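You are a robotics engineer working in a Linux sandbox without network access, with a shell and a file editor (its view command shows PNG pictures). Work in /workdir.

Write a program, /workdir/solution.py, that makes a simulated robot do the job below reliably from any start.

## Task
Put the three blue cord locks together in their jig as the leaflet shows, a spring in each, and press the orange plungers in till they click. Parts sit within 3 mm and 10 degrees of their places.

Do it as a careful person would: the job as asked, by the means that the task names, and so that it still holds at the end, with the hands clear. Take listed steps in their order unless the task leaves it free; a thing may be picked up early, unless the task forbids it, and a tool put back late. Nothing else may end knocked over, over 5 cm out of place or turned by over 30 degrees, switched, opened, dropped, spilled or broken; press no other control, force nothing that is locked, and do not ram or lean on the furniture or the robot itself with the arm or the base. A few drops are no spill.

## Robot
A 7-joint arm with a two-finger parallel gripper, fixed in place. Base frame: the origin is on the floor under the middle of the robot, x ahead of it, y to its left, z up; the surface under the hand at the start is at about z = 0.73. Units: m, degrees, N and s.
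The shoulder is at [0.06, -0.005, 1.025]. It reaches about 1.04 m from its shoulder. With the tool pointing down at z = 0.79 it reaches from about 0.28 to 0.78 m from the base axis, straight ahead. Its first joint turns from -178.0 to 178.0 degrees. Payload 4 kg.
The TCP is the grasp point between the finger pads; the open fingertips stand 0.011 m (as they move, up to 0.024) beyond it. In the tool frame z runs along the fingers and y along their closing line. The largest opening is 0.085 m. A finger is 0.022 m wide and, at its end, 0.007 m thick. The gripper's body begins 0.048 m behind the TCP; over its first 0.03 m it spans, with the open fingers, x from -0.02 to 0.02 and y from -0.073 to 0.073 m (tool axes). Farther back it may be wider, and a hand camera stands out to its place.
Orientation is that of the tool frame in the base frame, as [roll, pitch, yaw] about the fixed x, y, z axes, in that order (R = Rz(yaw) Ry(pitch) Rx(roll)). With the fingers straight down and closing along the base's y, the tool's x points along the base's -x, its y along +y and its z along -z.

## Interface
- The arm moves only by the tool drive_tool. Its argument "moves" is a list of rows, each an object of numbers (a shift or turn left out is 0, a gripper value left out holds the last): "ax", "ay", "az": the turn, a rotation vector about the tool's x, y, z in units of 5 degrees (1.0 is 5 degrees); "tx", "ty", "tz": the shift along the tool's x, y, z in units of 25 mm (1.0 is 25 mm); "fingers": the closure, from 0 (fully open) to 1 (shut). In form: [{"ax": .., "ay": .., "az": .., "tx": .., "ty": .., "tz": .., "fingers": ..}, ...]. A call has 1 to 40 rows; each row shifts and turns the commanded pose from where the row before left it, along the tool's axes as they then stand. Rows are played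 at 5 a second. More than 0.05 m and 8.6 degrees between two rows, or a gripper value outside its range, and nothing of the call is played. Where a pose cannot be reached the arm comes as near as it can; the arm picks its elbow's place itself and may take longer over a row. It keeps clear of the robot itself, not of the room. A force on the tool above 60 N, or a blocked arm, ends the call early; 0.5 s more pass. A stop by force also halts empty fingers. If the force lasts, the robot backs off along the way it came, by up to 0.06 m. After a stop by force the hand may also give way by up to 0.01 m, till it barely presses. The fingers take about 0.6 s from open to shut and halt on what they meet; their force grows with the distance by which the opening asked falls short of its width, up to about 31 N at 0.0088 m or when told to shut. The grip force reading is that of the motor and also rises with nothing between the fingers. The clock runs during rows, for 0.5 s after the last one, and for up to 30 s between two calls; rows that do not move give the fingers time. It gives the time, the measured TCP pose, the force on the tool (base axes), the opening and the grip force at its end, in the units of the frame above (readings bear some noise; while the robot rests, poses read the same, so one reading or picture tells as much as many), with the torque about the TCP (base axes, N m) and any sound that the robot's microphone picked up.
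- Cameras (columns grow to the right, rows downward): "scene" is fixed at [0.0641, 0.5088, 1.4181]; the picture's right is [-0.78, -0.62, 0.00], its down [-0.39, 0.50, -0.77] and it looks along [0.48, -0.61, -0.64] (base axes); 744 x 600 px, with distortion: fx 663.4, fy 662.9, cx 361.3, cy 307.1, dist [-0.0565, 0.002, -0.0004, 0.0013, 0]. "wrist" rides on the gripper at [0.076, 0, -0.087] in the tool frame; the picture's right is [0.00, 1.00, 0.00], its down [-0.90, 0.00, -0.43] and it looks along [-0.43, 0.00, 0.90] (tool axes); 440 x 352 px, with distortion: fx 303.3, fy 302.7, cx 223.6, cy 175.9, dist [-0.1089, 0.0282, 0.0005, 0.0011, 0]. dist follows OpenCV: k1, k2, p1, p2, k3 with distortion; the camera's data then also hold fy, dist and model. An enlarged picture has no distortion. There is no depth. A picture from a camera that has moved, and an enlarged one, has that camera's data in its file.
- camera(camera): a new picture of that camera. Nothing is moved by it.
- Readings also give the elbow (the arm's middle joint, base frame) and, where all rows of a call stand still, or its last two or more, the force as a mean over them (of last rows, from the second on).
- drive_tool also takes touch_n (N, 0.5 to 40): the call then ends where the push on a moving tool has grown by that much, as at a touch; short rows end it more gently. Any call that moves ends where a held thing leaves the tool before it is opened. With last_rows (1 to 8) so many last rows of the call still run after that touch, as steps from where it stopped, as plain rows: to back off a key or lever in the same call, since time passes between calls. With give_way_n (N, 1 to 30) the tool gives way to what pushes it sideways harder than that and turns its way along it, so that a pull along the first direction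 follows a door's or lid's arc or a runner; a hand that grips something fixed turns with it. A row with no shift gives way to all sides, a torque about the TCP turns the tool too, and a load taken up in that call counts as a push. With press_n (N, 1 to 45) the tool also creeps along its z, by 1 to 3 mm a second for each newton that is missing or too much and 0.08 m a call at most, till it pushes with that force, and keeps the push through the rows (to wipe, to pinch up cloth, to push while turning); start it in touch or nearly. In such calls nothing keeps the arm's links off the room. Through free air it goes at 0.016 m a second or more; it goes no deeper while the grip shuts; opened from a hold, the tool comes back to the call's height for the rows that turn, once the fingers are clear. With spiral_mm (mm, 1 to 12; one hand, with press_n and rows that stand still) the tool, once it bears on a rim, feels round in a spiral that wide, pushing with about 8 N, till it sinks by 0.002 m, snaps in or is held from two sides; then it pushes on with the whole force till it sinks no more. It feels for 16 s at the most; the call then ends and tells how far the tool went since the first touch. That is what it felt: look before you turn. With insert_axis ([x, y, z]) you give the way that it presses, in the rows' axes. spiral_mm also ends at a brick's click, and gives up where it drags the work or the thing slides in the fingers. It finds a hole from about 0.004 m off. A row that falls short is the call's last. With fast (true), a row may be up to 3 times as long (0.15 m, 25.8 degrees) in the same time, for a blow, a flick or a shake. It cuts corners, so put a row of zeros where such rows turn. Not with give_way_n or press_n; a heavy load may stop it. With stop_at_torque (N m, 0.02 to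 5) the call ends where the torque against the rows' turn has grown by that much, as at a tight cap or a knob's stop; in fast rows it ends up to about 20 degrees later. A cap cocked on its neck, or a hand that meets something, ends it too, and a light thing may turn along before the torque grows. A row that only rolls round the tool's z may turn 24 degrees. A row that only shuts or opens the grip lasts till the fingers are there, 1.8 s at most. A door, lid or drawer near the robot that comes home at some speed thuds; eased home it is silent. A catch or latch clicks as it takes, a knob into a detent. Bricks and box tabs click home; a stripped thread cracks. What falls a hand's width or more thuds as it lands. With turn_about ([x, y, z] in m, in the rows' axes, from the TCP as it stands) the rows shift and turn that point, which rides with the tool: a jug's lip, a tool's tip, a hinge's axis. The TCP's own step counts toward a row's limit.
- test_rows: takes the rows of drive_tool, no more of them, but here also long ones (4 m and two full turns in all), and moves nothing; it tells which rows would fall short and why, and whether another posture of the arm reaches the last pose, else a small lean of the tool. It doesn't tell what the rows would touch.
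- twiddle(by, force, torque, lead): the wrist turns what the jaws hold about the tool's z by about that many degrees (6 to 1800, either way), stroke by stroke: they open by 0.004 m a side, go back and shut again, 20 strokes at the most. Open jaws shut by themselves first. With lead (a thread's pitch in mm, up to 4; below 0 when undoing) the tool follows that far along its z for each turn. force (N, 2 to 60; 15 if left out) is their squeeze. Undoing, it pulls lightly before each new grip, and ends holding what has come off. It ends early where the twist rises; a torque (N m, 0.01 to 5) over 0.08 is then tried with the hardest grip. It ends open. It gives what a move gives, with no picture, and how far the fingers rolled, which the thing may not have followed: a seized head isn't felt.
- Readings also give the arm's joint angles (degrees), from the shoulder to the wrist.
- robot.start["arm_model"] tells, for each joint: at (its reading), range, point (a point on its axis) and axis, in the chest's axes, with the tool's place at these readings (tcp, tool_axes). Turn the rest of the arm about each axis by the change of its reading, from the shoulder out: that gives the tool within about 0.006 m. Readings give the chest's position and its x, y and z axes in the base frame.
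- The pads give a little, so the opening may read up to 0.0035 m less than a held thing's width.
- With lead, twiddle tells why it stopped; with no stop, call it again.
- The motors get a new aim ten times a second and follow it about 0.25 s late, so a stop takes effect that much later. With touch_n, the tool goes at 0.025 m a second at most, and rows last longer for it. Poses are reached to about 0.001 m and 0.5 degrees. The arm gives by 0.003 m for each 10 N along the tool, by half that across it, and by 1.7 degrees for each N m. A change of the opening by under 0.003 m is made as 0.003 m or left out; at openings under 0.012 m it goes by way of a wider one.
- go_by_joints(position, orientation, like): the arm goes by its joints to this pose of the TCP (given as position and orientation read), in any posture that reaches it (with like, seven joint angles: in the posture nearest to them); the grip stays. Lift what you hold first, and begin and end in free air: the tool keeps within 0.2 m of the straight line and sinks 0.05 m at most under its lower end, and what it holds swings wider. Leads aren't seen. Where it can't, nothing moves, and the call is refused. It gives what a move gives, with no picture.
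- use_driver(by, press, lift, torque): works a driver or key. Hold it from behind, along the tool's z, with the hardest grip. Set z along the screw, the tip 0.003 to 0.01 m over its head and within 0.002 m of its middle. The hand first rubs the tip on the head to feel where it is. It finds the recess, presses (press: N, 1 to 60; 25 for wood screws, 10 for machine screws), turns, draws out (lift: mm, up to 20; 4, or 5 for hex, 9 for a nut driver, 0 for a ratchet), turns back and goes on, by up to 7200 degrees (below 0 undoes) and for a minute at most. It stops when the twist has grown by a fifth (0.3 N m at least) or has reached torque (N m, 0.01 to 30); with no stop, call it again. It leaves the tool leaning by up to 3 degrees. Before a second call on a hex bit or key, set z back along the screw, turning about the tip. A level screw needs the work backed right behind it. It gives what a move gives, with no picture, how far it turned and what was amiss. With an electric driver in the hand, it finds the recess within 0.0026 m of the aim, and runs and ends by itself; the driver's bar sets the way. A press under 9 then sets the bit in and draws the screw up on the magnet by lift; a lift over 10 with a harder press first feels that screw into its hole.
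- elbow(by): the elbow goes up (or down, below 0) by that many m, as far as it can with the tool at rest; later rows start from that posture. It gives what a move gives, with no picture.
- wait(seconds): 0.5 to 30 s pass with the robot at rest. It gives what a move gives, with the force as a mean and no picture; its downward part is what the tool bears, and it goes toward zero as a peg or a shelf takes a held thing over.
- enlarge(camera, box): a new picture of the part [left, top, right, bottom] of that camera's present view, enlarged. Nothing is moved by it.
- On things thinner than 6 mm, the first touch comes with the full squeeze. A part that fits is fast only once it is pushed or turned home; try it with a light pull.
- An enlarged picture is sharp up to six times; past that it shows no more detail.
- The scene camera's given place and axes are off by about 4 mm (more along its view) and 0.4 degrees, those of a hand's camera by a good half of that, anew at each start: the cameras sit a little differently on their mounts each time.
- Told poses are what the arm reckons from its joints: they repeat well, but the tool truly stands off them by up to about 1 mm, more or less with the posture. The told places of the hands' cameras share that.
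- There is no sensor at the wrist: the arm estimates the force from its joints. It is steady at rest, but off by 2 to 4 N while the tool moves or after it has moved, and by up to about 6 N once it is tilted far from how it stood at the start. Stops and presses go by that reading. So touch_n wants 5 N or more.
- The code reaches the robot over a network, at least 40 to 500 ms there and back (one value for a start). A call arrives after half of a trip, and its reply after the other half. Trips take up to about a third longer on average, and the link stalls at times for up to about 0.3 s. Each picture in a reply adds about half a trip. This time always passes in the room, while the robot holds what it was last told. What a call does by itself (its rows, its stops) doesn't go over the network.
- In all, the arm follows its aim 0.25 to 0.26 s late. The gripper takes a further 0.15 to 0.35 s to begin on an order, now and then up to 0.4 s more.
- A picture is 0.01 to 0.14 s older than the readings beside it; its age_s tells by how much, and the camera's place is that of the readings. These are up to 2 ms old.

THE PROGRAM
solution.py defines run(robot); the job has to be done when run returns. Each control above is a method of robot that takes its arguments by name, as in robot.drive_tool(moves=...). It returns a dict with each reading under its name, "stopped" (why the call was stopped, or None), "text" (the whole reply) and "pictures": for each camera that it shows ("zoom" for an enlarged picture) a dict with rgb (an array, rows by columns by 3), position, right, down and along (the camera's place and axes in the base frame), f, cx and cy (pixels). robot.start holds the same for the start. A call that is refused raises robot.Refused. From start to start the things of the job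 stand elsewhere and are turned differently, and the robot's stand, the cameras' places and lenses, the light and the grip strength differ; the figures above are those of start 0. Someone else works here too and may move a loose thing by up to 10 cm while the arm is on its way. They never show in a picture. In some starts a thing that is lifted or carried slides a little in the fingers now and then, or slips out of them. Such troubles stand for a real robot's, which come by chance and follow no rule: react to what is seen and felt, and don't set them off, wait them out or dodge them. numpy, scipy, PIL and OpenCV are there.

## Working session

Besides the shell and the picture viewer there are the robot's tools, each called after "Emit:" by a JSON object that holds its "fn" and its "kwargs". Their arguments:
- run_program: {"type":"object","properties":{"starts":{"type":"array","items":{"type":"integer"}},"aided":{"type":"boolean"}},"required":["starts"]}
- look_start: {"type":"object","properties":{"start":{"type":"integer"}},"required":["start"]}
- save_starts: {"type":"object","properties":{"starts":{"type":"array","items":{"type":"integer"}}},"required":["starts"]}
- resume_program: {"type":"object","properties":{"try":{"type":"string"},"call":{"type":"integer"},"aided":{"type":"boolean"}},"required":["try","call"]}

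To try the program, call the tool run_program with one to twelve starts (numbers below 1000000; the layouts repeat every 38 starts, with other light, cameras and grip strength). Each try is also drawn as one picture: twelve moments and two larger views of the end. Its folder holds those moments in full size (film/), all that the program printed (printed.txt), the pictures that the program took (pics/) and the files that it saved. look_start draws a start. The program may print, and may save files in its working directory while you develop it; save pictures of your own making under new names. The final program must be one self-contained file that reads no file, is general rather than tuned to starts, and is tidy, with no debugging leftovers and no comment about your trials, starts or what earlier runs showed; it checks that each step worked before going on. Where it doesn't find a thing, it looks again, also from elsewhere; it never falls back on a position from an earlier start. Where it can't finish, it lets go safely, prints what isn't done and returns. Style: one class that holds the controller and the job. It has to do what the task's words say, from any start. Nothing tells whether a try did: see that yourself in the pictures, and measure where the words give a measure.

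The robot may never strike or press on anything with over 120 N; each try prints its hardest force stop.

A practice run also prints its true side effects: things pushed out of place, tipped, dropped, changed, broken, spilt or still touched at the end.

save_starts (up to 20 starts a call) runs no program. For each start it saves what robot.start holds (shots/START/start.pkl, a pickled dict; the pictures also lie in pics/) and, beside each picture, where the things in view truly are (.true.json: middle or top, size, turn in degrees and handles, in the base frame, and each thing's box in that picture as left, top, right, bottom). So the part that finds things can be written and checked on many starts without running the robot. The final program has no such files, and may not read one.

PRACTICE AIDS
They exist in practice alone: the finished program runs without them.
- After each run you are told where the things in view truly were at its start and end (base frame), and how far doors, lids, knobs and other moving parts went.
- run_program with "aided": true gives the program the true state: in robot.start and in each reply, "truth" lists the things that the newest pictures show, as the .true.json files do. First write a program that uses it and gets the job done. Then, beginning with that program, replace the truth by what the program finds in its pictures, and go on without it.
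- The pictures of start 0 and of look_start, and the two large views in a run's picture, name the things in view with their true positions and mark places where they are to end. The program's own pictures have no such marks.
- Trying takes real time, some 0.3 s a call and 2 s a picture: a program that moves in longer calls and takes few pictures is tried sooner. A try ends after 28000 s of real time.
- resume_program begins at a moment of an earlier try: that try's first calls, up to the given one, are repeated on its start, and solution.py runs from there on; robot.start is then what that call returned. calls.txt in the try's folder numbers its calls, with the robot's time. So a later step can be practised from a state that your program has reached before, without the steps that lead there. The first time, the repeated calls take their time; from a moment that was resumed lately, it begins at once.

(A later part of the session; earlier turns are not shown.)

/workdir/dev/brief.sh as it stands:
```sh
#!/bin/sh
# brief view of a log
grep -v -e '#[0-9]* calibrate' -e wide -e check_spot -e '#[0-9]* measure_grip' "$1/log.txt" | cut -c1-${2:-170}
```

Emit:
{"fn": "run_program", "kwargs": {"starts": [36,2,3,4,5,8,9,13]}}

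```text
start 36: the program ran to its end; ended at 562 s after 418 calls; force stops 0; side effects: none; picture: runs/014_start36/film.png
truly, at the start (base frame, m): lock barrel middle [0.502, -0.102, 0.748], turned 139.0 degrees; barrel spring middle [0.686, -0.232, 0.738], turned 22.0 degrees; lock barrel middle [0.638, 0.218, 0.748], turned -10.0 degrees; barrel spring middle [0.622, 0.099, 0.738], turned 38.0 degrees; lock barrel middle [0.665, -0.096, 0.748], turned 12.0 degrees; barrel spring middle [0.813, 0.097, 0.738], turned -154.0 degrees; barrel plunger middle [0.618, -0.217, 0.746], turned 76.0 degrees; barrel plunger middle [0.648, -0.363, 0.746], turned 0.0 degrees; barrel plunger middle [0.743, -0.321, 0.746], turned 71.0 degrees; black buckle clip middle [0.561, 0.424, 0.736], turned -102.0 degrees; yellow buckle clip middle [0.656, 0.431, 0.736], turned -80.0 degrees; red buckle socket middle [0.683, 0.348, 0.736], turned -82.0 degrees; yellow cord toggle middle [0.553, 0.535, 0.747], turned -40.0 degrees; green buckle socket middle [0.773, 0.432, 0.736], turned -96.0 degrees
truly, at the end (base frame, m): lock barrel middle [0.708, -0.07, 0.756], turned 89.0 degrees; lock barrel middle [0.708, -0.015, 0.756], turned -90.0 degrees; lock barrel middle [0.708, -0.125, 0.756], turned 92.0 degrees; barrel plunger middle [0.708, -0.125, 0.773], turned 93.0 degrees; barrel plunger middle [0.708, -0.07, 0.773], turned 89.0 degrees; barrel plunger middle [0.708, -0.015, 0.773], turned 90.0 degrees; peg block middle [0.578, -0.07, 0.739], turned -90.0 degrees; barrel lock leaflet middle [0.967, 0.006, 0.863], turned -85.0 degrees; red buckle socket middle [0.683, 0.348, 0.736], turned -82.0 degrees; box of d rings middle [1.018, -0.282, 0.83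], turned -87.0 degrees; box of cord ends middle [1.018, -0.282, 0.79], turned -92.0 degrees; box of barrels middle [1.018, -0.282, 0.75], turned -90.0 degrees
Trying again: the spring left the fingers
All three cord locks are together.
end t562 real 413 cpu 34

start 2: the program ran to its end; ended at 566 s after 362 calls; force stops 0; side effects: none; picture: runs/014_start2/film.png
truly, at the start (base frame, m): lock barrel middle [0.569, 0.111, 0.748], turned -73.0 degrees; barrel spring middle [0.729, 0.022, 0.738], turned -165.0 degrees; lock barrel middle [0.679, 0.076, 0.748], turned -155.0 degrees; barrel spring middle [0.412, 0.149, 0.738], turned -45.0 degrees; lock barrel middle [0.554, 0.361, 0.748], turned -133.0 degrees; barrel spring middle [0.458, -0.024, 0.738], turned -52.0 degrees; barrel plunger middle [0.547, 0.052, 0.746], turned 73.0 degrees; barrel plunger middle [0.535, -0.148, 0.746], turned -5.0 degrees; barrel plunger middle [0.506, -0.007, 0.746], turned -175.0 degrees; peg block middle [0.478, 0.13, 0.739], turned -90.0 degrees; box of eyelets middle [0.918, -0.165, 0.83], turned -91.0 degrees
truly, at the end (base frame, m): lock barrel middle [0.608, 0.075, 0.756], turned -90.0 degrees; lock barrel middle [0.608, 0.13, 0.756], turned -90.0 degrees; lock barrel middle [0.608, 0.185, 0.756], turned -92.0 degrees; barrel plunger middle [0.608, 0.075, 0.773], turned 89.0 degrees; barrel plunger middle [0.608, 0.185, 0.773], turned -96.0 degrees; barrel plunger middle [0.608, 0.13, 0.773], turned -90.0 degrees; peg block middle [0.478, 0.13, 0.739], turned -90.0 degrees; barrel lock leaflet middle [0.855, 0.194, 0.863], turned -89.0 degrees; red buckle socket middle [0.583, 0.548, 0.736], turned -82.0 degrees; box of d rings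 middle [0.918, -0.082, 0.83], turned -87.0 degrees; box of cord ends middle [0.918, -0.082, 0.79], turned -92.0 degrees; box of barrels middle [0.918, -0.082, 0.75], turned -90.0 degrees
All three cord locks are together.
end t566 real 401 cpu 27

start 3: the program ran to its end; ended at 529 s after 354 calls; force stops 0; side effects: none; picture: runs/014_start3/film.png
truly, at the start (base frame, m): lock barrel middle [0.752, 0.035, 0.748], turned -52.0 degrees; barrel spring middle [0.487, -0.125, 0.738], turned 151.0 degrees; lock barrel middle [0.714, 0.26, 0.748], turned -50.0 degrees; barrel spring middle [0.696, 0.158, 0.738], turned -158.0 degrees; lock barrel middle [0.646, 0.234, 0.748], turned -179.0 degrees; barrel spring middle [0.601, 0.318, 0.738], turned -16.0 degrees; barrel plunger middle [0.609, -0.161, 0.746], turned 124.0 degrees; barrel plunger middle [0.741, 0.189, 0.746], turned 162.0 degrees; barrel plunger middle [0.601, 0.008, 0.746], turned 51.0 degrees; black buckle clip middle [0.511, 0.574, 0.736], turned -102.0 degrees; red buckle socket middle [0.633, 0.498, 0.736], turned -82.0 degrees; peg block middle [0.528, 0.08, 0.739], turned -90.0 degrees; yellow buckle clip middle [0.606, 0.581, 0.736], turned -80.0 degrees
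truly, at the end (base frame, m): lock barrel middle [0.658, 0.025, 0.756], turned -90.0 degrees; lock barrel middle [0.658, 0.135, 0.756], turned -89.0 degrees; lock barrel middle [0.658, 0.081, 0.756], turned -88.0 degrees; barrel plunger middle [0.658, 0.135, 0.773], turned 92.0 degrees; barrel plunger middle [0.658, 0.081, 0.773], turned 93.0 degrees; barrel plunger middle [0.658, 0.025, 0.773], turned 91.0 degrees; peg block middle [0.528, 0.08, 0.739], turned -90.0 degrees; barrel lock leaflet middle [0.92, 0.175, 0.863], turned -92.0 degrees; red buckle socket middle [0.633, 0.498, 0.736], turned -82.0 degrees; box of d rings middle [0.968, -0.132, 0.83], turned -87.0 degrees; box of cord ends middle [0.968, -0.132, 0.79], turned -92.0 degrees; box of barrels middle [0.968, -0.132, 0.75], turned -90.0 degrees
All three cord locks are together.
end t529 real 373 cpu 26

start 4: the program ran to its end; ended at 490 s after 373 calls; force stops 0; side effects: none; picture: runs/014_start4/film.png
truly, at the start (base frame, m): lock barrel middle [0.659, -0.029, 0.748], turned 129.0 degrees; barrel spring middle [0.672, 0.237, 0.738], turned -23.0 degrees; lock barrel middle [0.608, 0.169, 0.748], turned -179.0 degrees; barrel spring middle [0.401, -0.184, 0.738], turned 105.0 degrees; lock barrel middle [0.473, 0.1, 0.748], turned 176.0 degrees; barrel spring middle [0.502, -0.268, 0.738], turned 119.0 degrees; barrel plunger middle [0.534, -0.16, 0.746], turned -102.0 degrees; barrel plunger middle [0.538, -0.097, 0.746], turned -130.0 degrees; barrel plunger middle [0.472, -0.228, 0.746], turned 118.0 degrees
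truly, at the end (base frame, m): lock barrel middle [0.608, -0.02, 0.756], turned 88.0 degrees; lock barrel middle [0.608, 0.035, 0.756], turned -93.0 degrees; lock barrel middle [0.608, -0.075, 0.756], turned 88.0 degrees; barrel plunger middle [0.608, -0.02, 0.773], turned -92.0 degrees; barrel plunger middle [0.608, -0.075, 0.773], turned -91.0 degrees; barrel plunger middle [0.608, 0.035, 0.773], turned 86.0 degrees; peg block middle [0.478, -0.02, 0.739], turned -90.0 degrees; barrel lock leaflet middle [0.824, 0.041, 0.863], turned -91.0 degrees; red buckle socket middle [0.583, 0.398, 0.736], turned -82.0 degrees
All three cord locks are together.
end t490 real 370 cpu 28

start 5: the program ran to its end; ended at 547 s after 368 calls; force stops 0; side effects: none; picture: runs/014_start5/film.png
truly, at the start (base frame, m): lock barrel middle [0.723, -0.098, 0.748], turned 76.0 degrees; barrel spring middle [0.621, -0.224, 0.738], turned 120.0 degrees; lock barrel middle [0.635, 0.174, 0.748], turned -54.0 degrees; barrel spring middle [0.721, 0.033, 0.738], turned 101.0 degrees; lock barrel middle [0.597, 0.088, 0.748], turned 144.0 degrees; barrel spring middle [0.744, -0.206, 0.738], turned -38.0 degrees; barrel plunger middle [0.456, -0.093, 0.746], turned -18.0 degrees; barrel plunger middle [0.618, -0.083, 0.746], turned -78.0 degrees; barrel plunger middle [0.608, -0.159, 0.746], turned -130.0 degrees
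truly, at the end (base frame, m): lock barrel middle [0.658, -0.075, 0.756], turned 92.0 degrees; lock barrel middle [0.658, 0.035, 0.756], turned -89.0 degrees; lock barrel middle [0.658, -0.02, 0.756], turned 91.0 degrees; barrel plunger middle [0.658, 0.035, 0.773], turned -87.0 degrees; barrel plunger middle [0.658, -0.075, 0.773], turned -87.0 degrees; barrel plunger middle [0.658, -0.02, 0.773], turned -88.0 degrees; peg block middle [0.528, -0.02, 0.739], turned -90.0 degrees; barrel lock leaflet middle [0.893, 0.074, 0.863], turned -94.0 degrees; red buckle socket middle [0.633, 0.398, 0.736], turned -82.0 degrees; box of d rings middle [0.968, -0.232, 0.83], turned -87.0 degrees; box of cord ends middle [0.968, -0.232, 0.79], turned -92.0 degrees; box of barrels middle [0.968, -0.232, 0.75], turned -90.0 degrees
All three cord locks are together.
end t547 real 402 cpu 28

start 8: the program ran to its end; ended at 606 s after 417 calls; force stops 0; side effects: none; picture: runs/014_start8/film.png
truly, at the start (base frame, m): lock barrel middle [0.729, 0.079, 0.748], turned -104.0 degrees; barrel spring middle [0.515, 0.042, 0.738], turned 72.0 degrees; lock barrel middle [0.451, 0.196, 0.748], turned -118.0 degrees; barrel spring middle [0.592, 0.007, 0.738], turned -31.0 degrees; lock barrel middle [0.727, 0.238, 0.748], turned 0.0 degrees; barrel spring middle [0.539, 0.395, 0.738], turned 116.0 degrees; barrel plunger middle [0.738, 0.157, 0.746], turned 37.0 degrees; barrel plunger middle [0.686, -0.031, 0.746], turned 42.0 degrees; barrel plunger middle [0.566, -0.116, 0.746], turned -170.0 degrees; peg block middle [0.528, 0.13, 0.739], turned -90.0 degrees
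truly, at the end (base frame, m): lock barrel middle [0.658, 0.076, 0.756], turned -87.0 degrees; lock barrel middle [0.658, 0.185, 0.756], turned -90.0 degrees; lock barrel middle [0.658, 0.13, 0.756], turned 89.0 degrees; barrel plunger middle [0.658, 0.076, 0.773], turned 95.0 degrees; barrel plunger middle [0.658, 0.13, 0.773], turned 89.0 degrees; barrel plunger middle [0.658, 0.185, 0.773], turned -88.0 degrees; peg block middle [0.528, 0.13, 0.739], turned -90.0 degrees; barrel lock leaflet middle [0.926, 0.199, 0.863], turned -89.0 degrees; red buckle socket middle [0.633, 0.548, 0.736], turned -82.0 degrees; box of d rings middle [0.968, -0.082, 0.83], turned -87.0 degrees; box of cord ends middle [0.968, -0.082, 0.79], turned -92.0 degrees; box of barrels middle [0.968, -0.082, 0.75], turned -90.0 degrees
Trying again: a spring is not where it was
All three cord locks are together.
end t606 real 445 cpu 31

start 9: the program ran to its end; ended at 518 s after 351 calls; force stops 0; side effects: none; picture: runs/014_start9/film.png
truly, at the start (base frame, m): lock barrel middle [0.511, -0.046, 0.748], turned -79.0 degrees; barrel spring middle [0.623, -0.242, 0.738], turned -131.0 degrees; lock barrel middle [0.656, 0.333, 0.748], turned 22.0 degrees; barrel spring middle [0.725, 0.27, 0.738], turned -156.0 degrees; lock barrel middle [0.75, 0.178, 0.748], turned -174.0 degrees; barrel spring middle [0.695, -0.094, 0.738], turned -178.0 degrees; barrel plunger middle [0.771, -0.023, 0.746], turned -50.0 degrees; barrel plunger middle [0.56, -0.188, 0.746], turned 76.0 degrees; barrel plunger middle [0.653, 0.111, 0.746], turned -98.0 degrees; peg block middle [0.578, 0.03, 0.739], turned -90.0 degrees; red buckle socket middle [0.683, 0.448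, 0.736], turned -82.0 degrees; black buckle clip middle [0.561, 0.524, 0.736], turned -102.0 degrees
truly, at the end (base frame, m): lock barrel middle [0.708, 0.03, 0.756], turned -91.0 degrees; lock barrel middle [0.708, 0.085, 0.756], turned 89.0 degrees; lock barrel middle [0.708, -0.025, 0.756], turned -91.0 degrees; barrel plunger middle [0.708, -0.025, 0.773], turned -93.0 degrees; barrel plunger middle [0.708, 0.085, 0.773], turned 88.0 degrees; barrel plunger middle [0.708, 0.03, 0.773], turned -92.0 degrees; peg block middle [0.578, 0.03, 0.739], turned -90.0 degrees; barrel lock leaflet middle [0.968, 0.104, 0.863], turned -88.0 degrees; red buckle socket middle [0.683, 0.448, 0.736], turned -82.0 degrees; box of d rings middle [1.018, -0.182, 0.83], turned -87.0 degrees; box of cord ends middle [1.018, -0.182, 0.79], turned -92.0 degrees; box of barrels middle [1.018, -0.182, 0.75], turned -90.0 degrees
All three cord locks are together.
end t518 real 361 cpu 27

start 13: the program ran to its end; ended at 476 s after 358 calls; force stops 0; side effects: none; picture: runs/014_start13/film.png
truly, at the start (base frame, m): lock barrel middle [0.462, 0.27, 0.748], turned 137.0 degrees; barrel spring middle [0.413, 0.249, 0.738], turned 36.0 degrees; lock barrel middle [0.685, 0.017, 0.748], turned -54.0 degrees; barrel spring middle [0.642, -0.12, 0.738], turned -164.0 degrees; lock barrel middle [0.413, 0.116, 0.748], turned 97.0 degrees; barrel spring middle [0.45, 0.02, 0.738], turned 34.0 degrees; barrel plunger middle [0.571, -0.009, 0.746], turned -35.0 degrees; barrel plunger middle [0.677, 0.126, 0.746], turned -167.0 degrees; barrel plunger middle [0.57, 0.101, 0.746], turned 30.0 degrees; peg block middle [0.478, 0.13, 0.739], turned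 -90.0 degrees
truly, at the end (base frame, m): lock barrel middle [0.608, 0.186, 0.756], turned 92.0 degrees; lock barrel middle [0.608, 0.076, 0.756], turned -87.0 degrees; lock barrel middle [0.608, 0.13, 0.756], turned 90.0 degrees; barrel plunger middle [0.608, 0.186, 0.773], turned -86.0 degrees; barrel plunger middle [0.608, 0.13, 0.773], turned -87.0 degrees; barrel plunger middle [0.608, 0.076, 0.773], turned 94.0 degrees; peg block middle [0.478, 0.13, 0.739], turned -90.0 degrees; barrel lock leaflet middle [0.869, 0.188, 0.863], turned -91.0 degrees; red buckle socket middle [0.583, 0.548, 0.736], turned -82.0 degrees; box of d rings middle [0.918, -0.082, 0.83], turned -87.0 degrees; box of cord ends middle [0.918, -0.082, 0.79], turned -92.0 degrees; box of barrels middle [0.918, -0.082, 0.75], turned -90.0 degrees
All three cord locks are together.
end t476 real 362 cpu 27
```

```bash
cd /workdir && dev/brief.sh runs/014_start8 | grep -B8 -A22 '!!' | head -60; echo; dev/brief.sh runs/014_start36 | grep -B5 -A24 '!!' | head -60; ls runs/014_start8 runs/014_start8/film
```

```text
   lower_into (True, 'foot-seat', array([ 0.2, -0.4, 26.5]), 'F', array([-2.2,  0.7,  1.2]))
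t298 check_lock spring 0
    #60 check_lock spring 0.91 [658.6  74.3 741. ] ax[0.0, 0.0, 1.0] h94
   plan_grasp spring [515.6  42.1 737. ] yaw/tilt [90.  0.] gap 8 direct True rest 0 cost 0.2
t302 pick spring[515.6  42.1 738. ]
    #61 pick spring 0.91 [514.9  41.5 730. ] ax[0.0, 0.0, 1.0] h-150
    #62 pick spring 0.92 [515.7  41.5 730. ] ax[0.0, 0.0, 1.0] h180
   plan_grasp spring [515.7  41.5 737. ] yaw/tilt [90.  0.] gap 8 direct True rest 0 cost 0.2
  !! pick RuntimeError('a spring is not where it was') [514.8  41.1 796.5] [-24.8, 49.9, -48.8, 102.0, 47.8, 51.2, 44.0]
t322 recover
t323 search_near spring[515.7  41.5]
   plan_grasp spring [538.8 -10.5 737. ] yaw/tilt [90.  0.] gap 8 direct True rest 0 cost 0.2
t334 pick spring[538.8 -10.5 738. ]
    #65 pick spring 0.91 [538.3 -10.5 730. ] ax[0.0, 0.0, 1.0] h-150
    #66 pick spring 0.93 [538.8 -11.1 730. ] ax[0.0, 0.0, 1.0] h180
   plan_grasp spring [538.8 -11.1 737. ] yaw/tilt [90.  0.] gap 8 direct True rest 0 cost 0.2
t353 insert 1
   measure_grip (True, '[ 0.2  0.8 30.6] ax[-0.01, -0.0, -1.0] h150', 'w12.0')
    #68 insert seated barrel 0.81 [658.9 130.4 738. ] ax[-0.0, -0.0, 1.0] h88
   measure_grip (True, '[ 0.2  0.8 30.6] ax[-0.01, -0.0, -1.0] h0', 'w12.0')
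   lower_into (True, 'foot-seat', array([-0. , -0. , 27.9]), 'F', array([-1.3,  0.3,  2.5]))
t368 check_lock spring 1
    #70 check_lock spring 0.91 [659.3 129.8 741. ] ax[0.0, 0.0, 1.0] h-91
   plan_grasp spring [539.7 395.2 737. ] yaw/tilt [90.  0.] gap 8 direct True rest 0 cost 0.1
t371 pick spring[539.7 395.2 738. ]
    #71 pick spring 0.90 [538.9 394.9 730. ] ax[0.0, 0.0, 1.0] h-150
    #72 pick spring 0.92 [539.7 394.9 730. ] ax[0.0, 0.0, 1.0] h180
   plan_grasp spring [539.7 394.9 737. ] yaw/tilt [90.  0.] gap 8 direct True rest 0 cost 0.1
t399 insert 2
   measure_grip (True, '[-0.4  0.8 31.3] ax[0.0, -0.01, -1.0] h120', 'w12.0')
    #74 insert seated barrel 0.82 [658.9 184.4 738. ] ax[-0.0, 0.0, 1.0] h90

   plan_grasp spring [812.3  98.6 737. ] yaw/tilt [-30.  10.] gap 8 direct False rest 0 cost 5.3
t306 put_down 0.0
   measure_grip (True, '[-0.6  0.5 31.7] ax[0.17, 0.0, -0.99] h-60', 'w12.4')
   measure_grip (True, '[-0.3  0.  31.7] ax[0.17, 0.0, -0.99] h-90', 'w12.4')
      t316 [684.2 113.8 769.2] F [0.4 0.7 1.8] w0.0 stopped in row 6: the force on the tool changed by as much as was asked; the commanded pose now lies on the row's line
  !! put_down RuntimeError('the spring left the fingers') [684.2 113.8 769.2] [37.6, 64.2, 52.1, 72.5, -47.2, 57.3, -18.5]
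t316 recover
      t317 [683.4 113.4 787.9] F [ 0.8 -0.2 -2.3] w0.0 stopped in row 3: the held thing left the tool; the commanded pose is now the measured one ['stopped in row 3: the 
t317 search_near spring[688.4 110.9]
   plan_grasp spring [690.3 112.  737. ] yaw/tilt [-30.   0.] gap 8 direct True rest 0 cost 0.1
t326 pick spring[690.3 112.  738. ]
    #66 pick spring 0.89 [689.7 111.5 730. ] ax[0.0, 0.0, 1.0] h30
    #67 pick spring 0.90 [689.6 111.9 730. ] ax[0.0, 0.0, 1.0] h60
   plan_grasp spring [689.6 111.9 737. ] yaw/tilt [-30.   0.] gap 8 direct True rest 0 cost 0.1
t346 insert 2
   measure_grip (True, '[ 0.4  0.3 31.2] ax[0.01, -0.0, -1.0] h30', 'w12.1')
    #69 insert seated barrel 0.93 [708.3 -15.  738.1] ax[0.0, 0.0, 1.0] h91
   measure_grip (True, '[ 1.   0.5 31.2] ax[0.01, -0.0, -1.0] h30', 'w12.1')
   lower_into (True, 'foot-seat', array([ 0.2,  0.2, 26.9]), 'F', array([ 1.5, -1.4,  1.2]))
t358 check_lock spring 2
    #71 check_lock spring 0.93 [708.1 -13.1 741. ] ax[0.0, 0.0, 1.0] h-149
   plan_grasp plunger [ 618.4 -216.3  752.1] yaw/tilt [256.5   0. ] gap 8 direct True rest 0 cost 0.3
t362 pick plunger[ 618.5 -216.4  746.1]
    #72 pick plunger 0.79 [ 618.1 -216.5  730.1] ax[0.0, 0.0, 1.0] h76
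    #73 pick plunger 0.92 [ 618.4 -216.3  730.1] ax[0.0, 0.0, 1.0] h76
   plan_grasp plunger [ 618.5 -216.2  752.1] yaw/tilt [255.7   0. ] gap 8 direct True rest 0 cost 0.3
t382 insert 0
   measure_grip (True, '[-0.2  0.2 46.4] ax[-0.01, -0.01, -1.0] h-179', 'w18.7')
    #76 insert seated barrel 0.86 [ 708.  -123.6  738. ] ax[-0.0, -0.0, 1.0] h92
   measure_grip (True, '[-0.4 -0.1 46.3] ax[-0.01, -0.01, -1.0] h-179', 'w18.7')
runs/014_start8:
calls.txt
film
film.png
fits.pkl
log.txt
pics
printed.txt
solution.py

runs/014_start8/film:
00_0s.png
01_34s.png
02_59s.png
03_97s.png
04_122s.png
05_156s.png
06_197s.png
07_246s.png
08_307s.png
09_403s.png
10_499s.png
11_606s.png
```

View /workdir/runs/014_start36/film.png

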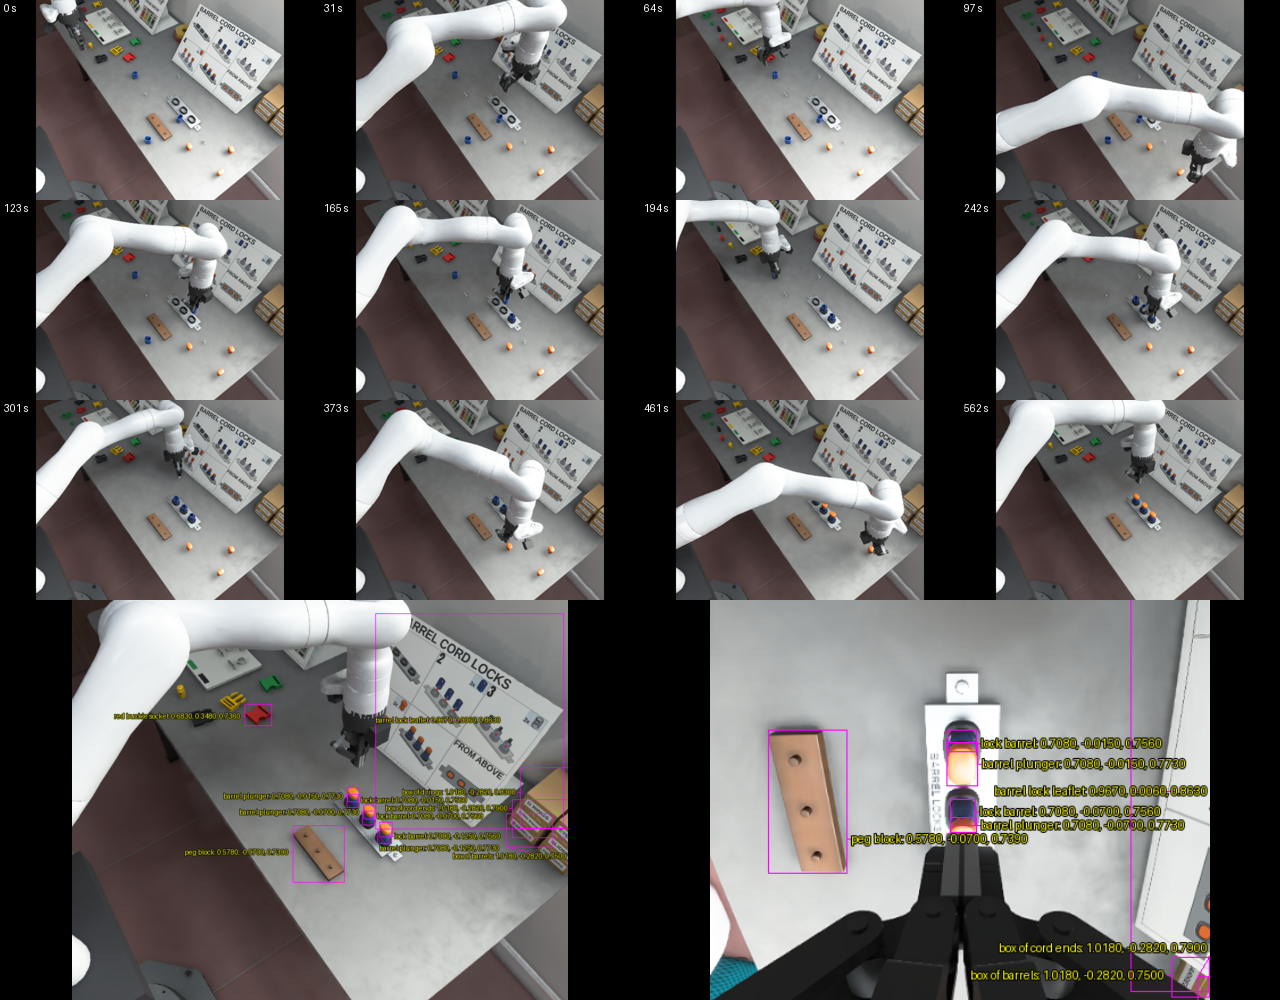

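Emit:
{"fn": "run_program", "kwargs": {"starts": [14,15,16,17,18,19,20,22,23,24,25,26]}}

```text
start 14: the program ran to its end; ended at 560 s after 398 calls; force stops 0; side effects: none; picture: runs/015_start14/film.png
truly, at the start (base frame, m): lock barrel middle [0.596, -0.162, 0.748], turned -86.0 degrees; barrel spring middle [0.548, -0.235, 0.738], turned -1.0 degrees; lock barrel middle [0.72, -0.019, 0.748], turned -120.0 degrees; barrel spring middle [0.662, 0.128, 0.738], turned -137.0 degrees; lock barrel middle [0.53, -0.015, 0.748], turned -33.0 degrees; barrel spring middle [0.584, 0.166, 0.738], turned 173.0 degrees; barrel plunger middle [0.772, -0.183, 0.746], turned 130.0 degrees; barrel plunger middle [0.601, -0.03, 0.746], turned 66.0 degrees; barrel plunger middle [0.441, -0.067, 0.746], turned -117.0 degrees
truly, at the end (base frame, m): lock barrel middle [0.658, -0.02, 0.756], turned -90.0 degrees; lock barrel middle [0.658, -0.075, 0.756], turned -89.0 degrees; lock barrel middle [0.658, 0.035, 0.756], turned -90.0 degrees; barrel plunger middle [0.658, 0.035, 0.773], turned 91.0 degrees; barrel plunger middle [0.658, -0.075, 0.773], turned 93.0 degrees; barrel plunger middle [0.658, -0.02, 0.773], turned -90.0 degrees; peg block middle [0.554, 0.097, 0.739], turned -117.0 degrees; barrel lock leaflet middle [0.879, 0.075, 0.863], turned -91.0 degrees; box of d rings middle [0.968, -0.232, 0.83], turned -87.0 degrees; box of cord ends middle [0.968, -0.232, 0.79], turned -92.0 degrees; box of barrels middle [0.968, -0.232, 0.75], turned -90.0 degrees
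Trying again: a barrel is not where it was
All three cord locks are together.
end t560 real 444 cpu 32

start 15: the program ran to its end; ended at 510 s after 378 calls; force stops 0; side effects: none; picture: runs/015_start15/film.png
truly, at the start (base frame, m): lock barrel middle [0.55, 0.157, 0.748], turned 53.0 degrees; barrel spring middle [0.623, 0.248, 0.738], turned -135.0 degrees; lock barrel middle [0.615, 0.059, 0.748], turned -56.0 degrees; barrel spring middle [0.744, -0.018, 0.738], turned 41.0 degrees; lock barrel middle [0.658, -0.215, 0.748], turned 62.0 degrees; barrel spring middle [0.492, 0.104, 0.738], turned 176.0 degrees; barrel plunger middle [0.578, -0.145, 0.746], turned -175.0 degrees; barrel plunger middle [0.711, 0.065, 0.746], turned 141.0 degrees; barrel plunger middle [0.578, -0.065, 0.746], turned 107.0 degrees
truly, at the end (base frame, m): lock barrel middle [0.658, 0.036, 0.756], turned 91.0 degrees; lock barrel middle [0.658, -0.075, 0.756], turned -90.0 degrees; lock barrel middle [0.658, -0.019, 0.756], turned 91.0 degrees; barrel plunger middle [0.658, 0.036, 0.773], turned -90.0 degrees; barrel plunger middle [0.658, -0.019, 0.773], turned 92.0 degrees; barrel plunger middle [0.658, -0.075, 0.773], turned 92.0 degrees; peg block middle [0.528, -0.02, 0.739], turned -90.0 degrees; barrel lock leaflet middle [0.9, 0.039, 0.863], turned -92.0 degrees; red buckle socket middle [0.633, 0.398, 0.736], turned -82.0 degrees; box of d rings middle [0.968, -0.232, 0.83], turned -87.0 degrees
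All three cord locks are together.
end t510 real 433 cpu 27

start 16: the program ran to its end; ended at 541 s after 401 calls; force stops 0; side effects: none; picture: runs/015_start16/film.png
truly, at the start (base frame, m): lock barrel middle [0.743, 0.032, 0.748], turned -154.0 degrees; barrel spring middle [0.574, -0.036, 0.738], turned -7.0 degrees; lock barrel middle [0.73, 0.116, 0.748], turned -104.0 degrees; barrel spring middle [0.621, -0.128, 0.738], turned -42.0 degrees; lock barrel middle [0.721, 0.294, 0.748], turned 85.0 degrees; barrel spring middle [0.693, 0.117, 0.738], turned 41.0 degrees; barrel plunger middle [0.631, 0.214, 0.746], turned -171.0 degrees; barrel plunger middle [0.696, -0.134, 0.746], turned 138.0 degrees; barrel plunger middle [0.785, -0.016, 0.746], turned 177.0 degrees; peg block middle [0.528, 0.03, 0.739], turned -90.0 degrees
truly, at the end (base frame, m): lock barrel middle [0.658, -0.024, 0.756], turned -89.0 degrees; lock barrel middle [0.658, 0.03, 0.756], turned -90.0 degrees; lock barrel middle [0.658, 0.086, 0.756], turned 92.0 degrees; barrel plunger middle [0.658, 0.086, 0.773], turned -87.0 degrees; barrel plunger middle [0.658, 0.03, 0.773], turned 90.0 degrees; barrel plunger middle [0.658, -0.024, 0.773], turned 93.0 degrees; peg block middle [0.528, 0.03, 0.739], turned -90.0 degrees; barrel lock leaflet middle [0.926, 0.114, 0.863], turned -92.0 degrees; box of d rings middle [0.968, -0.182, 0.83], turned -87.0 degrees; box of cord ends middle [0.968, -0.182, 0.79], turned -92.0 degrees; box of barrels middle [0.968, -0.182, 0.75], turned -90.0 degrees
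All three cord locks are together.
end t541 real 444 cpu 29

start 17: the program ran to its end; ended at 524 s after 369 calls; force stops 0; side effects: none; picture: runs/015_start17/film.png
truly, at the start (base frame, m): lock barrel middle [0.758, 0.009, 0.748], turned 16.0 degrees; barrel spring middle [0.513, 0.09, 0.738], turned 79.0 degrees; lock barrel middle [0.563, 0.078, 0.748], turned -100.0 degrees; barrel spring middle [0.638, -0.206, 0.738], turned 31.0 degrees; lock barrel middle [0.528, -0.031, 0.748], turned 101.0 degrees; barrel spring middle [0.752, 0.102, 0.738], turned 64.0 degrees; barrel plunger middle [0.763, -0.134, 0.746], turned 120.0 degrees; barrel plunger middle [0.584, -0.131, 0.746], turned -112.0 degrees; barrel plunger middle [0.649, -0.307, 0.746], turned -171.0 degrees; peg block middle [0.578, -0.02, 0.739], turned -90.0 degrees
truly, at the end (base frame, m): lock barrel middle [0.708, -0.075, 0.756], turned 89.0 degrees; lock barrel middle [0.708, -0.02, 0.756], turned -91.0 degrees; lock barrel middle [0.708, 0.035, 0.756], turned 89.0 degrees; barrel plunger middle [0.708, -0.075, 0.773], turned 88.0 degrees; barrel plunger middle [0.708, -0.02, 0.773], turned -91.0 degrees; barrel plunger middle [0.708, 0.035, 0.773], turned -90.0 degrees; peg block middle [0.578, -0.02, 0.739], turned -90.0 degrees; barrel lock leaflet middle [0.927, 0.058, 0.863], turned -81.0 degrees; red buckle socket middle [0.683, 0.398, 0.736], turned -82.0 degrees; box of cord ends middle [1.018, -0.232, 0.79], turned -92.0 degrees; box of barrels middle [1.018, -0.232, 0.75], turned -90.0 degrees
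All three cord locks are together.
end t524 real 424 cpu 28

start 18: the program ran to its end; ended at 1097 s after 559 calls; force stops 0; side effects: none; picture: runs/015_start18/film.png
truly, at the start (base frame, m): lock barrel middle [0.517, 0.145, 0.748], turned 141.0 degrees; barrel spring middle [0.389, -0.066, 0.738], turned 95.0 degrees; lock barrel middle [0.741, -0.143, 0.748], turned -96.0 degrees; barrel spring middle [0.56, -0.046, 0.738], turned 99.0 degrees; lock barrel middle [0.656, 0.062, 0.748], turned -35.0 degrees; barrel spring middle [0.512, 0.097, 0.738], turned 144.0 degrees; barrel plunger middle [0.485, -0.203, 0.746], turned 130.0 degrees; barrel plunger middle [0.589, -0.152, 0.746], turned 50.0 degrees; barrel plunger middle [0.498, -0.125, 0.746], turned -44.0 degrees; peg block middle [0.472, 0.041, 0.739], turned -102.0 degrees
truly, at the end (base frame, m): lock barrel middle [0.608, 0.03, 0.756], turned 90.0 degrees; lock barrel middle [0.608, 0.085, 0.756], turned -92.0 degrees; lock barrel middle [0.608, -0.025, 0.756], turned -91.0 degrees; barrel spring middle [0.608, 0.085, 0.749], turned -140.0 degrees; barrel plunger middle [0.485, -0.203, 0.746], turned 130.0 degrees; barrel plunger middle [0.608, -0.025, 0.773], turned 88.0 degrees; barrel plunger middle [0.608, 0.03, 0.773], turned -89.0 degrees; peg block middle [0.472, 0.041, 0.739], turned -102.0 degrees; barrel lock leaflet middle [0.86, 0.125, 0.863], turned -89.0 degrees; box of d rings middle [0.918, -0.182, 0.83], turned -87.0 degrees; box of cord ends middle [0.918, -0.182, 0.79], turned -92.0 degrees; box of barrels middle [0.918, -0.182, 0.75], turned -90.0 degrees; box of eyelets middle [0.918, -0.265, 0.83], turned -91.0 degrees; box of sliders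 middle [0.918, -0.265, 0.79], turned -88.0 degrees
Trying again: a spring is not where it was
Not done: lock 3 lacks its plunger.
end t1096 real 761 cpu 87

start 19: the program ran to its end; ended at 533 s after 397 calls; force stops 0; side effects: none; picture: runs/015_start19/film.png
truly, at the start (base frame, m): lock barrel middle [0.624, 0.306, 0.748], turned 69.0 degrees; barrel spring middle [0.356, 0.118, 0.738], turned 150.0 degrees; lock barrel middle [0.369, 0.286, 0.748], turned 14.0 degrees; barrel spring middle [0.652, -0.024, 0.738], turned 41.0 degrees; lock barrel middle [0.376, -0.075, 0.748], turned 169.0 degrees; barrel spring middle [0.5, -0.05, 0.738], turned 62.0 degrees; barrel plunger middle [0.516, 0.198, 0.746], turned -156.0 degrees; barrel plunger middle [0.643, 0.088, 0.746], turned -165.0 degrees; barrel plunger middle [0.578, 0.227, 0.746], turned 6.0 degrees; peg block middle [0.428, 0.08, 0.739], turned -90.0 degrees
truly, at the end (base frame, m): lock barrel middle [0.558, 0.025, 0.756], turned 91.0 degrees; lock barrel middle [0.558, 0.135, 0.756], turned 90.0 degrees; lock barrel middle [0.559, 0.08, 0.756], turned 90.0 degrees; barrel plunger middle [0.559, 0.08, 0.773], turned -92.0 degrees; barrel plunger middle [0.558, 0.025, 0.773], turned -93.0 degrees; barrel plunger middle [0.558, 0.135, 0.773], turned 88.0 degrees; peg block middle [0.428, 0.08, 0.739], turned -90.0 degrees; barrel lock leaflet middle [0.783, 0.142, 0.863], turned -93.0 degrees; red buckle socket middle [0.533, 0.498, 0.736], turned -82.0 degrees
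All three cord locks are together.
end t533 real 429 cpu 33

start 20: the program ran to its end; ended at 706 s after 439 calls; force stops 0; side effects: none; picture: runs/015_start20/film.png
truly, at the start (base frame, m): lock barrel middle [0.493, 0.201, 0.748], turned -141.0 degrees; barrel spring middle [0.611, 0.128, 0.738], turned 141.0 degrees; lock barrel middle [0.729, 0.322, 0.748], turned 106.0 degrees; barrel spring middle [0.569, -0.191, 0.738], turned 148.0 degrees; lock barrel middle [0.609, 0.286, 0.748], turned 70.0 degrees; barrel spring middle [0.759, 0.24, 0.738], turned 63.0 degrees; barrel plunger middle [0.757, 0.103, 0.746], turned -20.0 degrees; barrel plunger middle [0.541, -0.041, 0.746], turned -137.0 degrees; barrel plunger middle [0.696, 0.02, 0.746], turned 52.0 degrees; black buckle clip middle [0.511, 0.574, 0.736], turned -102.0 degrees
truly, at the end (base frame, m): lock barrel middle [0.658, 0.025, 0.756], turned -89.0 degrees; lock barrel middle [0.658, 0.136, 0.756], turned 89.0 degrees; lock barrel middle [0.658, 0.08, 0.756], turned 90.0 degrees; barrel plunger middle [0.658, 0.025, 0.773], turned -89.0 degrees; barrel plunger middle [0.658, 0.136, 0.773], turned -93.0 degrees; barrel plunger middle [0.658, 0.08, 0.773], turned 90.0 degrees; peg block middle [0.528, 0.08, 0.739], turned -90.0 degrees; barrel lock leaflet middle [0.918, 0.147, 0.863], turned -91.0 degrees; red buckle socket middle [0.633, 0.498, 0.736], turned -82.0 degrees; box of d rings middle [0.968, -0.132, 0.83], turned -87.0 degrees; box of cord ends middle [0.968, -0.132, 0.79], turned -92.0 degrees; box of barrels middle [0.968, -0.132, 0.75], turned -90.0 degrees
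All three cord locks are together.
end t706 real 520 cpu 38

start 22: the program ran to its end; ended at 539 s after 380 calls; force stops 0; side effects: none; picture: runs/015_start22/film.png
truly, at the start (base frame, m): lock barrel middle [0.692, 0.234, 0.748], turned -84.0 degrees; barrel spring middle [0.544, -0.117, 0.738], turned 65.0 degrees; lock barrel middle [0.661, -0.034, 0.748], turned 80.0 degrees; barrel spring middle [0.552, -0.055, 0.738], turned 127.0 degrees; lock barrel middle [0.517, 0.11, 0.748], turned 53.0 degrees; barrel spring middle [0.566, -0.152, 0.738], turned -37.0 degrees; barrel plunger middle [0.402, -0.147, 0.746], turned 8.0 degrees; barrel plunger middle [0.593, -0.248, 0.746], turned -45.0 degrees; barrel plunger middle [0.727, -0.187, 0.746], turned 116.0 degrees
truly, at the end (base frame, m): lock barrel middle [0.608, 0.035, 0.756], turned -90.0 degrees; lock barrel middle [0.608, -0.075, 0.756], turned 88.0 degrees; lock barrel middle [0.608, -0.019, 0.756], turned 92.0 degrees; barrel plunger middle [0.608, 0.035, 0.773], turned 88.0 degrees; barrel plunger middle [0.608, -0.019, 0.773], turned -86.0 degrees; barrel plunger middle [0.608, -0.075, 0.773], turned 89.0 degrees; peg block middle [0.478, -0.02, 0.739], turned -90.0 degrees; barrel lock leaflet middle [0.856, 0.067, 0.863], turned -95.0 degrees; red buckle socket middle [0.583, 0.398, 0.736], turned -82.0 degrees; box of d rings middle [0.918, -0.232, 0.83], turned -87.0 degrees; box of cord ends middle [0.918, -0.232, 0.79], turned -92.0 degrees; box of barrels middle [0.918, -0.232, 0.75], turned -90.0 degrees
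Trying again: a barrel is not where it was
All three cord locks are together.
end t538 real 420 cpu 30

start 23: the program ran to its end; ended at 572 s after 414 calls; force stops 0; side effects: none; picture: runs/015_start23/film.png
truly, at the start (base frame, m): lock barrel middle [0.347, -0.035, 0.748], turned -152.0 degrees; barrel spring middle [0.635, -0.001, 0.738], turned -105.0 degrees; lock barrel middle [0.469, 0.104, 0.748], turned 130.0 degrees; barrel spring middle [0.514, -0.352, 0.738], turned -10.0 degrees; lock barrel middle [0.605, -0.165, 0.748], turned 64.0 degrees; barrel spring middle [0.437, 0.153, 0.738], turned -94.0 degrees; barrel plunger middle [0.397, -0.207, 0.746], turned 61.0 degrees; barrel plunger middle [0.356, 0.036, 0.746], turned -3.0 degrees; barrel plunger middle [0.562, -0.226, 0.746], turned -115.0 degrees; peg block middle [0.428, -0.07, 0.739], turned -90.0 degrees; barrel lock leaflet middle [0.834, -0.003, 0.863], turned -91.0 degrees
truly, at the end (base frame, m): lock barrel middle [0.558, -0.015, 0.756], turned -90.0 degrees; lock barrel middle [0.558, -0.071, 0.756], turned 89.0 degrees; lock barrel middle [0.558, -0.125, 0.756], turned 89.0 degrees; barrel plunger middle [0.558, -0.071, 0.773], turned 90.0 degrees; barrel plunger middle [0.558, -0.015, 0.773], turned -90.0 degrees; barrel plunger middle [0.558, -0.125, 0.773], turned -93.0 degrees; peg block middle [0.428, -0.07, 0.739], turned -90.0 degrees; barrel lock leaflet middle [0.834, -0.003, 0.863], turned -91.0 degrees; red buckle socket middle [0.533, 0.348, 0.736], turned -82.0 degrees; box of cord ends middle [0.868, -0.282, 0.79], turned -92.0 degrees
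Trying again: a barrel is not where it was
All three cord locks are together.
end t572 real 461 cpu 35

start 24: the program ran to its end; ended at 658 s after 422 calls; force stops 0; side effects: none; picture: runs/015_start24/film.png
truly, at the start (base frame, m): lock barrel middle [0.637, 0.23, 0.748], turned 41.0 degrees; barrel spring middle [0.535, -0.177, 0.738], turned 113.0 degrees; lock barrel middle [0.699, 0.284, 0.748], turned 96.0 degrees; barrel spring middle [0.457, 0.142, 0.738], turned 80.0 degrees; lock barrel middle [0.57, 0.215, 0.748], turned 78.0 degrees; barrel spring middle [0.472, 0.065, 0.738], turned -178.0 degrees; barrel plunger middle [0.635, -0.019, 0.746], turned -12.0 degrees; barrel plunger middle [0.58, 0.121, 0.746], turned -153.0 degrees; barrel plunger middle [0.647, -0.079, 0.746], turned -74.0 degrees; peg block middle [0.528, 0.08, 0.739], turned -90.0 degrees
truly, at the end (base frame, m): lock barrel middle [0.658, 0.025, 0.756], turned 91.0 degrees; lock barrel middle [0.658, 0.136, 0.756], turned 91.0 degrees; lock barrel middle [0.658, 0.08, 0.756], turned 90.0 degrees; barrel plunger middle [0.658, 0.136, 0.773], turned -88.0 degrees; barrel plunger middle [0.658, 0.025, 0.773], turned -87.0 degrees; barrel plunger middle [0.658, 0.08, 0.773], turned -88.0 degrees; peg block middle [0.528, 0.08, 0.739], turned -90.0 degrees; barrel lock leaflet middle [0.875, 0.154, 0.863], turned -80.0 degrees; red buckle socket middle [0.633, 0.498, 0.736], turned -82.0 degrees; box of d rings middle [0.968, -0.132, 0.83], turned -87.0 degrees
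All three cord locks are together.
end t658 real 505 cpu 37

start 25: the program ran to its end; ended at 622 s after 402 calls; force stops 0; side effects: none; picture: runs/015_start25/film.png
truly, at the start (base frame, m): lock barrel middle [0.774, 0.066, 0.748], turned 135.0 degrees; barrel spring middle [0.502, -0.149, 0.738], turned 142.0 degrees; lock barrel middle [0.506, 0.218, 0.748], turned -13.0 degrees; barrel spring middle [0.677, 0.266, 0.738], turned -131.0 degrees; lock barrel middle [0.599, 0.159, 0.748], turned -54.0 degrees; barrel spring middle [0.595, -0.081, 0.738], turned -75.0 degrees; barrel plunger middle [0.526, -0.108, 0.746], turned -158.0 degrees; barrel plunger middle [0.652, -0.096, 0.746], turned -153.0 degrees; barrel plunger middle [0.768, -0.078, 0.746], turned 101.0 degrees; peg block middle [0.528, 0.08, 0.739], turned -90.0 degrees
truly, at the end (base frame, m): lock barrel middle [0.658, 0.08, 0.756], turned 90.0 degrees; barrel spring middle [0.502, -0.149, 0.738], turned 142.0 degrees; lock barrel middle [0.6, 0.216, 0.739], turned 152.0 degrees; lock barrel middle [0.658, 0.025, 0.756], turned -90.0 degrees; barrel plunger middle [0.526, -0.108, 0.746], turned -158.0 degrees; barrel plunger middle [0.658, 0.025, 0.773], turned -88.0 degrees; barrel plunger middle [0.658, 0.08, 0.773], turned 92.0 degrees; peg block middle [0.528, 0.08, 0.739], turned -90.0 degrees; barrel lock leaflet middle [0.911, 0.14, 0.863], turned -91.0 degrees; box of d rings middle [0.968, -0.132, 0.83], turned -87.0 degrees; box of cord ends middle [0.968, -0.132, 0.79], turned -92.0 degrees; box of barrels middle [0.968, -0.132, 0.75], turned -90.0 degrees; box of eyelets middle [0.968, -0.215, 0.83], turned -91.0 degrees; box of sliders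 middle [0.968, -0.215, 0.79], turned -88.0 degrees
Trying again: the barrel left the fingers
Not done: lock 3 lacks its barrel, spring, plunger.
end t622 real 474 cpu 49

start 26: the program ran to its end; ended at 886 s after 483 calls; force stops 0; side effects: none; picture: runs/015_start26/film.png
truly, at the start (base frame, m): lock barrel middle [0.601, -0.095, 0.748], turned 21.0 degrees; barrel spring middle [0.736, -0.042, 0.738], turned -165.0 degrees; lock barrel middle [0.468, 0.11, 0.748], turned -52.0 degrees; barrel spring middle [0.612, 0.03, 0.738], turned 84.0 degrees; lock barrel middle [0.534, -0.182, 0.748], turned -149.0 degrees; barrel spring middle [0.518, 0.096, 0.738], turned 103.0 degrees; barrel plunger middle [0.598, -0.245, 0.746], turned 179.0 degrees; barrel plunger middle [0.71, -0.124, 0.746], turned 11.0 degrees; barrel plunger middle [0.768, -0.227, 0.746], turned 61.0 degrees; peg block middle [0.528, -0.07, 0.739], turned -90.0 degrees
truly, at the end (base frame, m): lock barrel middle [0.658, -0.126, 0.756], turned 89.0 degrees; lock barrel middle [0.658, -0.015, 0.756], turned -90.0 degrees; lock barrel middle [0.658, -0.07, 0.756], turned -90.0 degrees; barrel plunger middle [0.658, -0.015, 0.773], turned 92.0 degrees; barrel plunger middle [0.658, -0.126, 0.773], turned 92.0 degrees; barrel plunger middle [0.658, -0.07, 0.773], turned 88.0 degrees; peg block middle [0.528, -0.07, 0.739], turned -90.0 degrees; barrel lock leaflet middle [0.916, 0.032, 0.863], turned -88.0 degrees; red buckle socket middle [0.633, 0.348, 0.736], turned -82.0 degrees; box of d rings middle [0.968, -0.282, 0.83], turned -87.0 degrees; box of cord ends middle [0.968, -0.282, 0.79], turned -92.0 degrees; box of barrels middle [0.968, -0.282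, 0.75], turned -90.0 degrees
Trying again: the plunger left the fingers
Trying again: the plunger left the fingers
Trying again: the plunger left the fingers
Trying again: the plunger left the fingers
All three cord locks are together.
end t886 real 628 cpu 48
```

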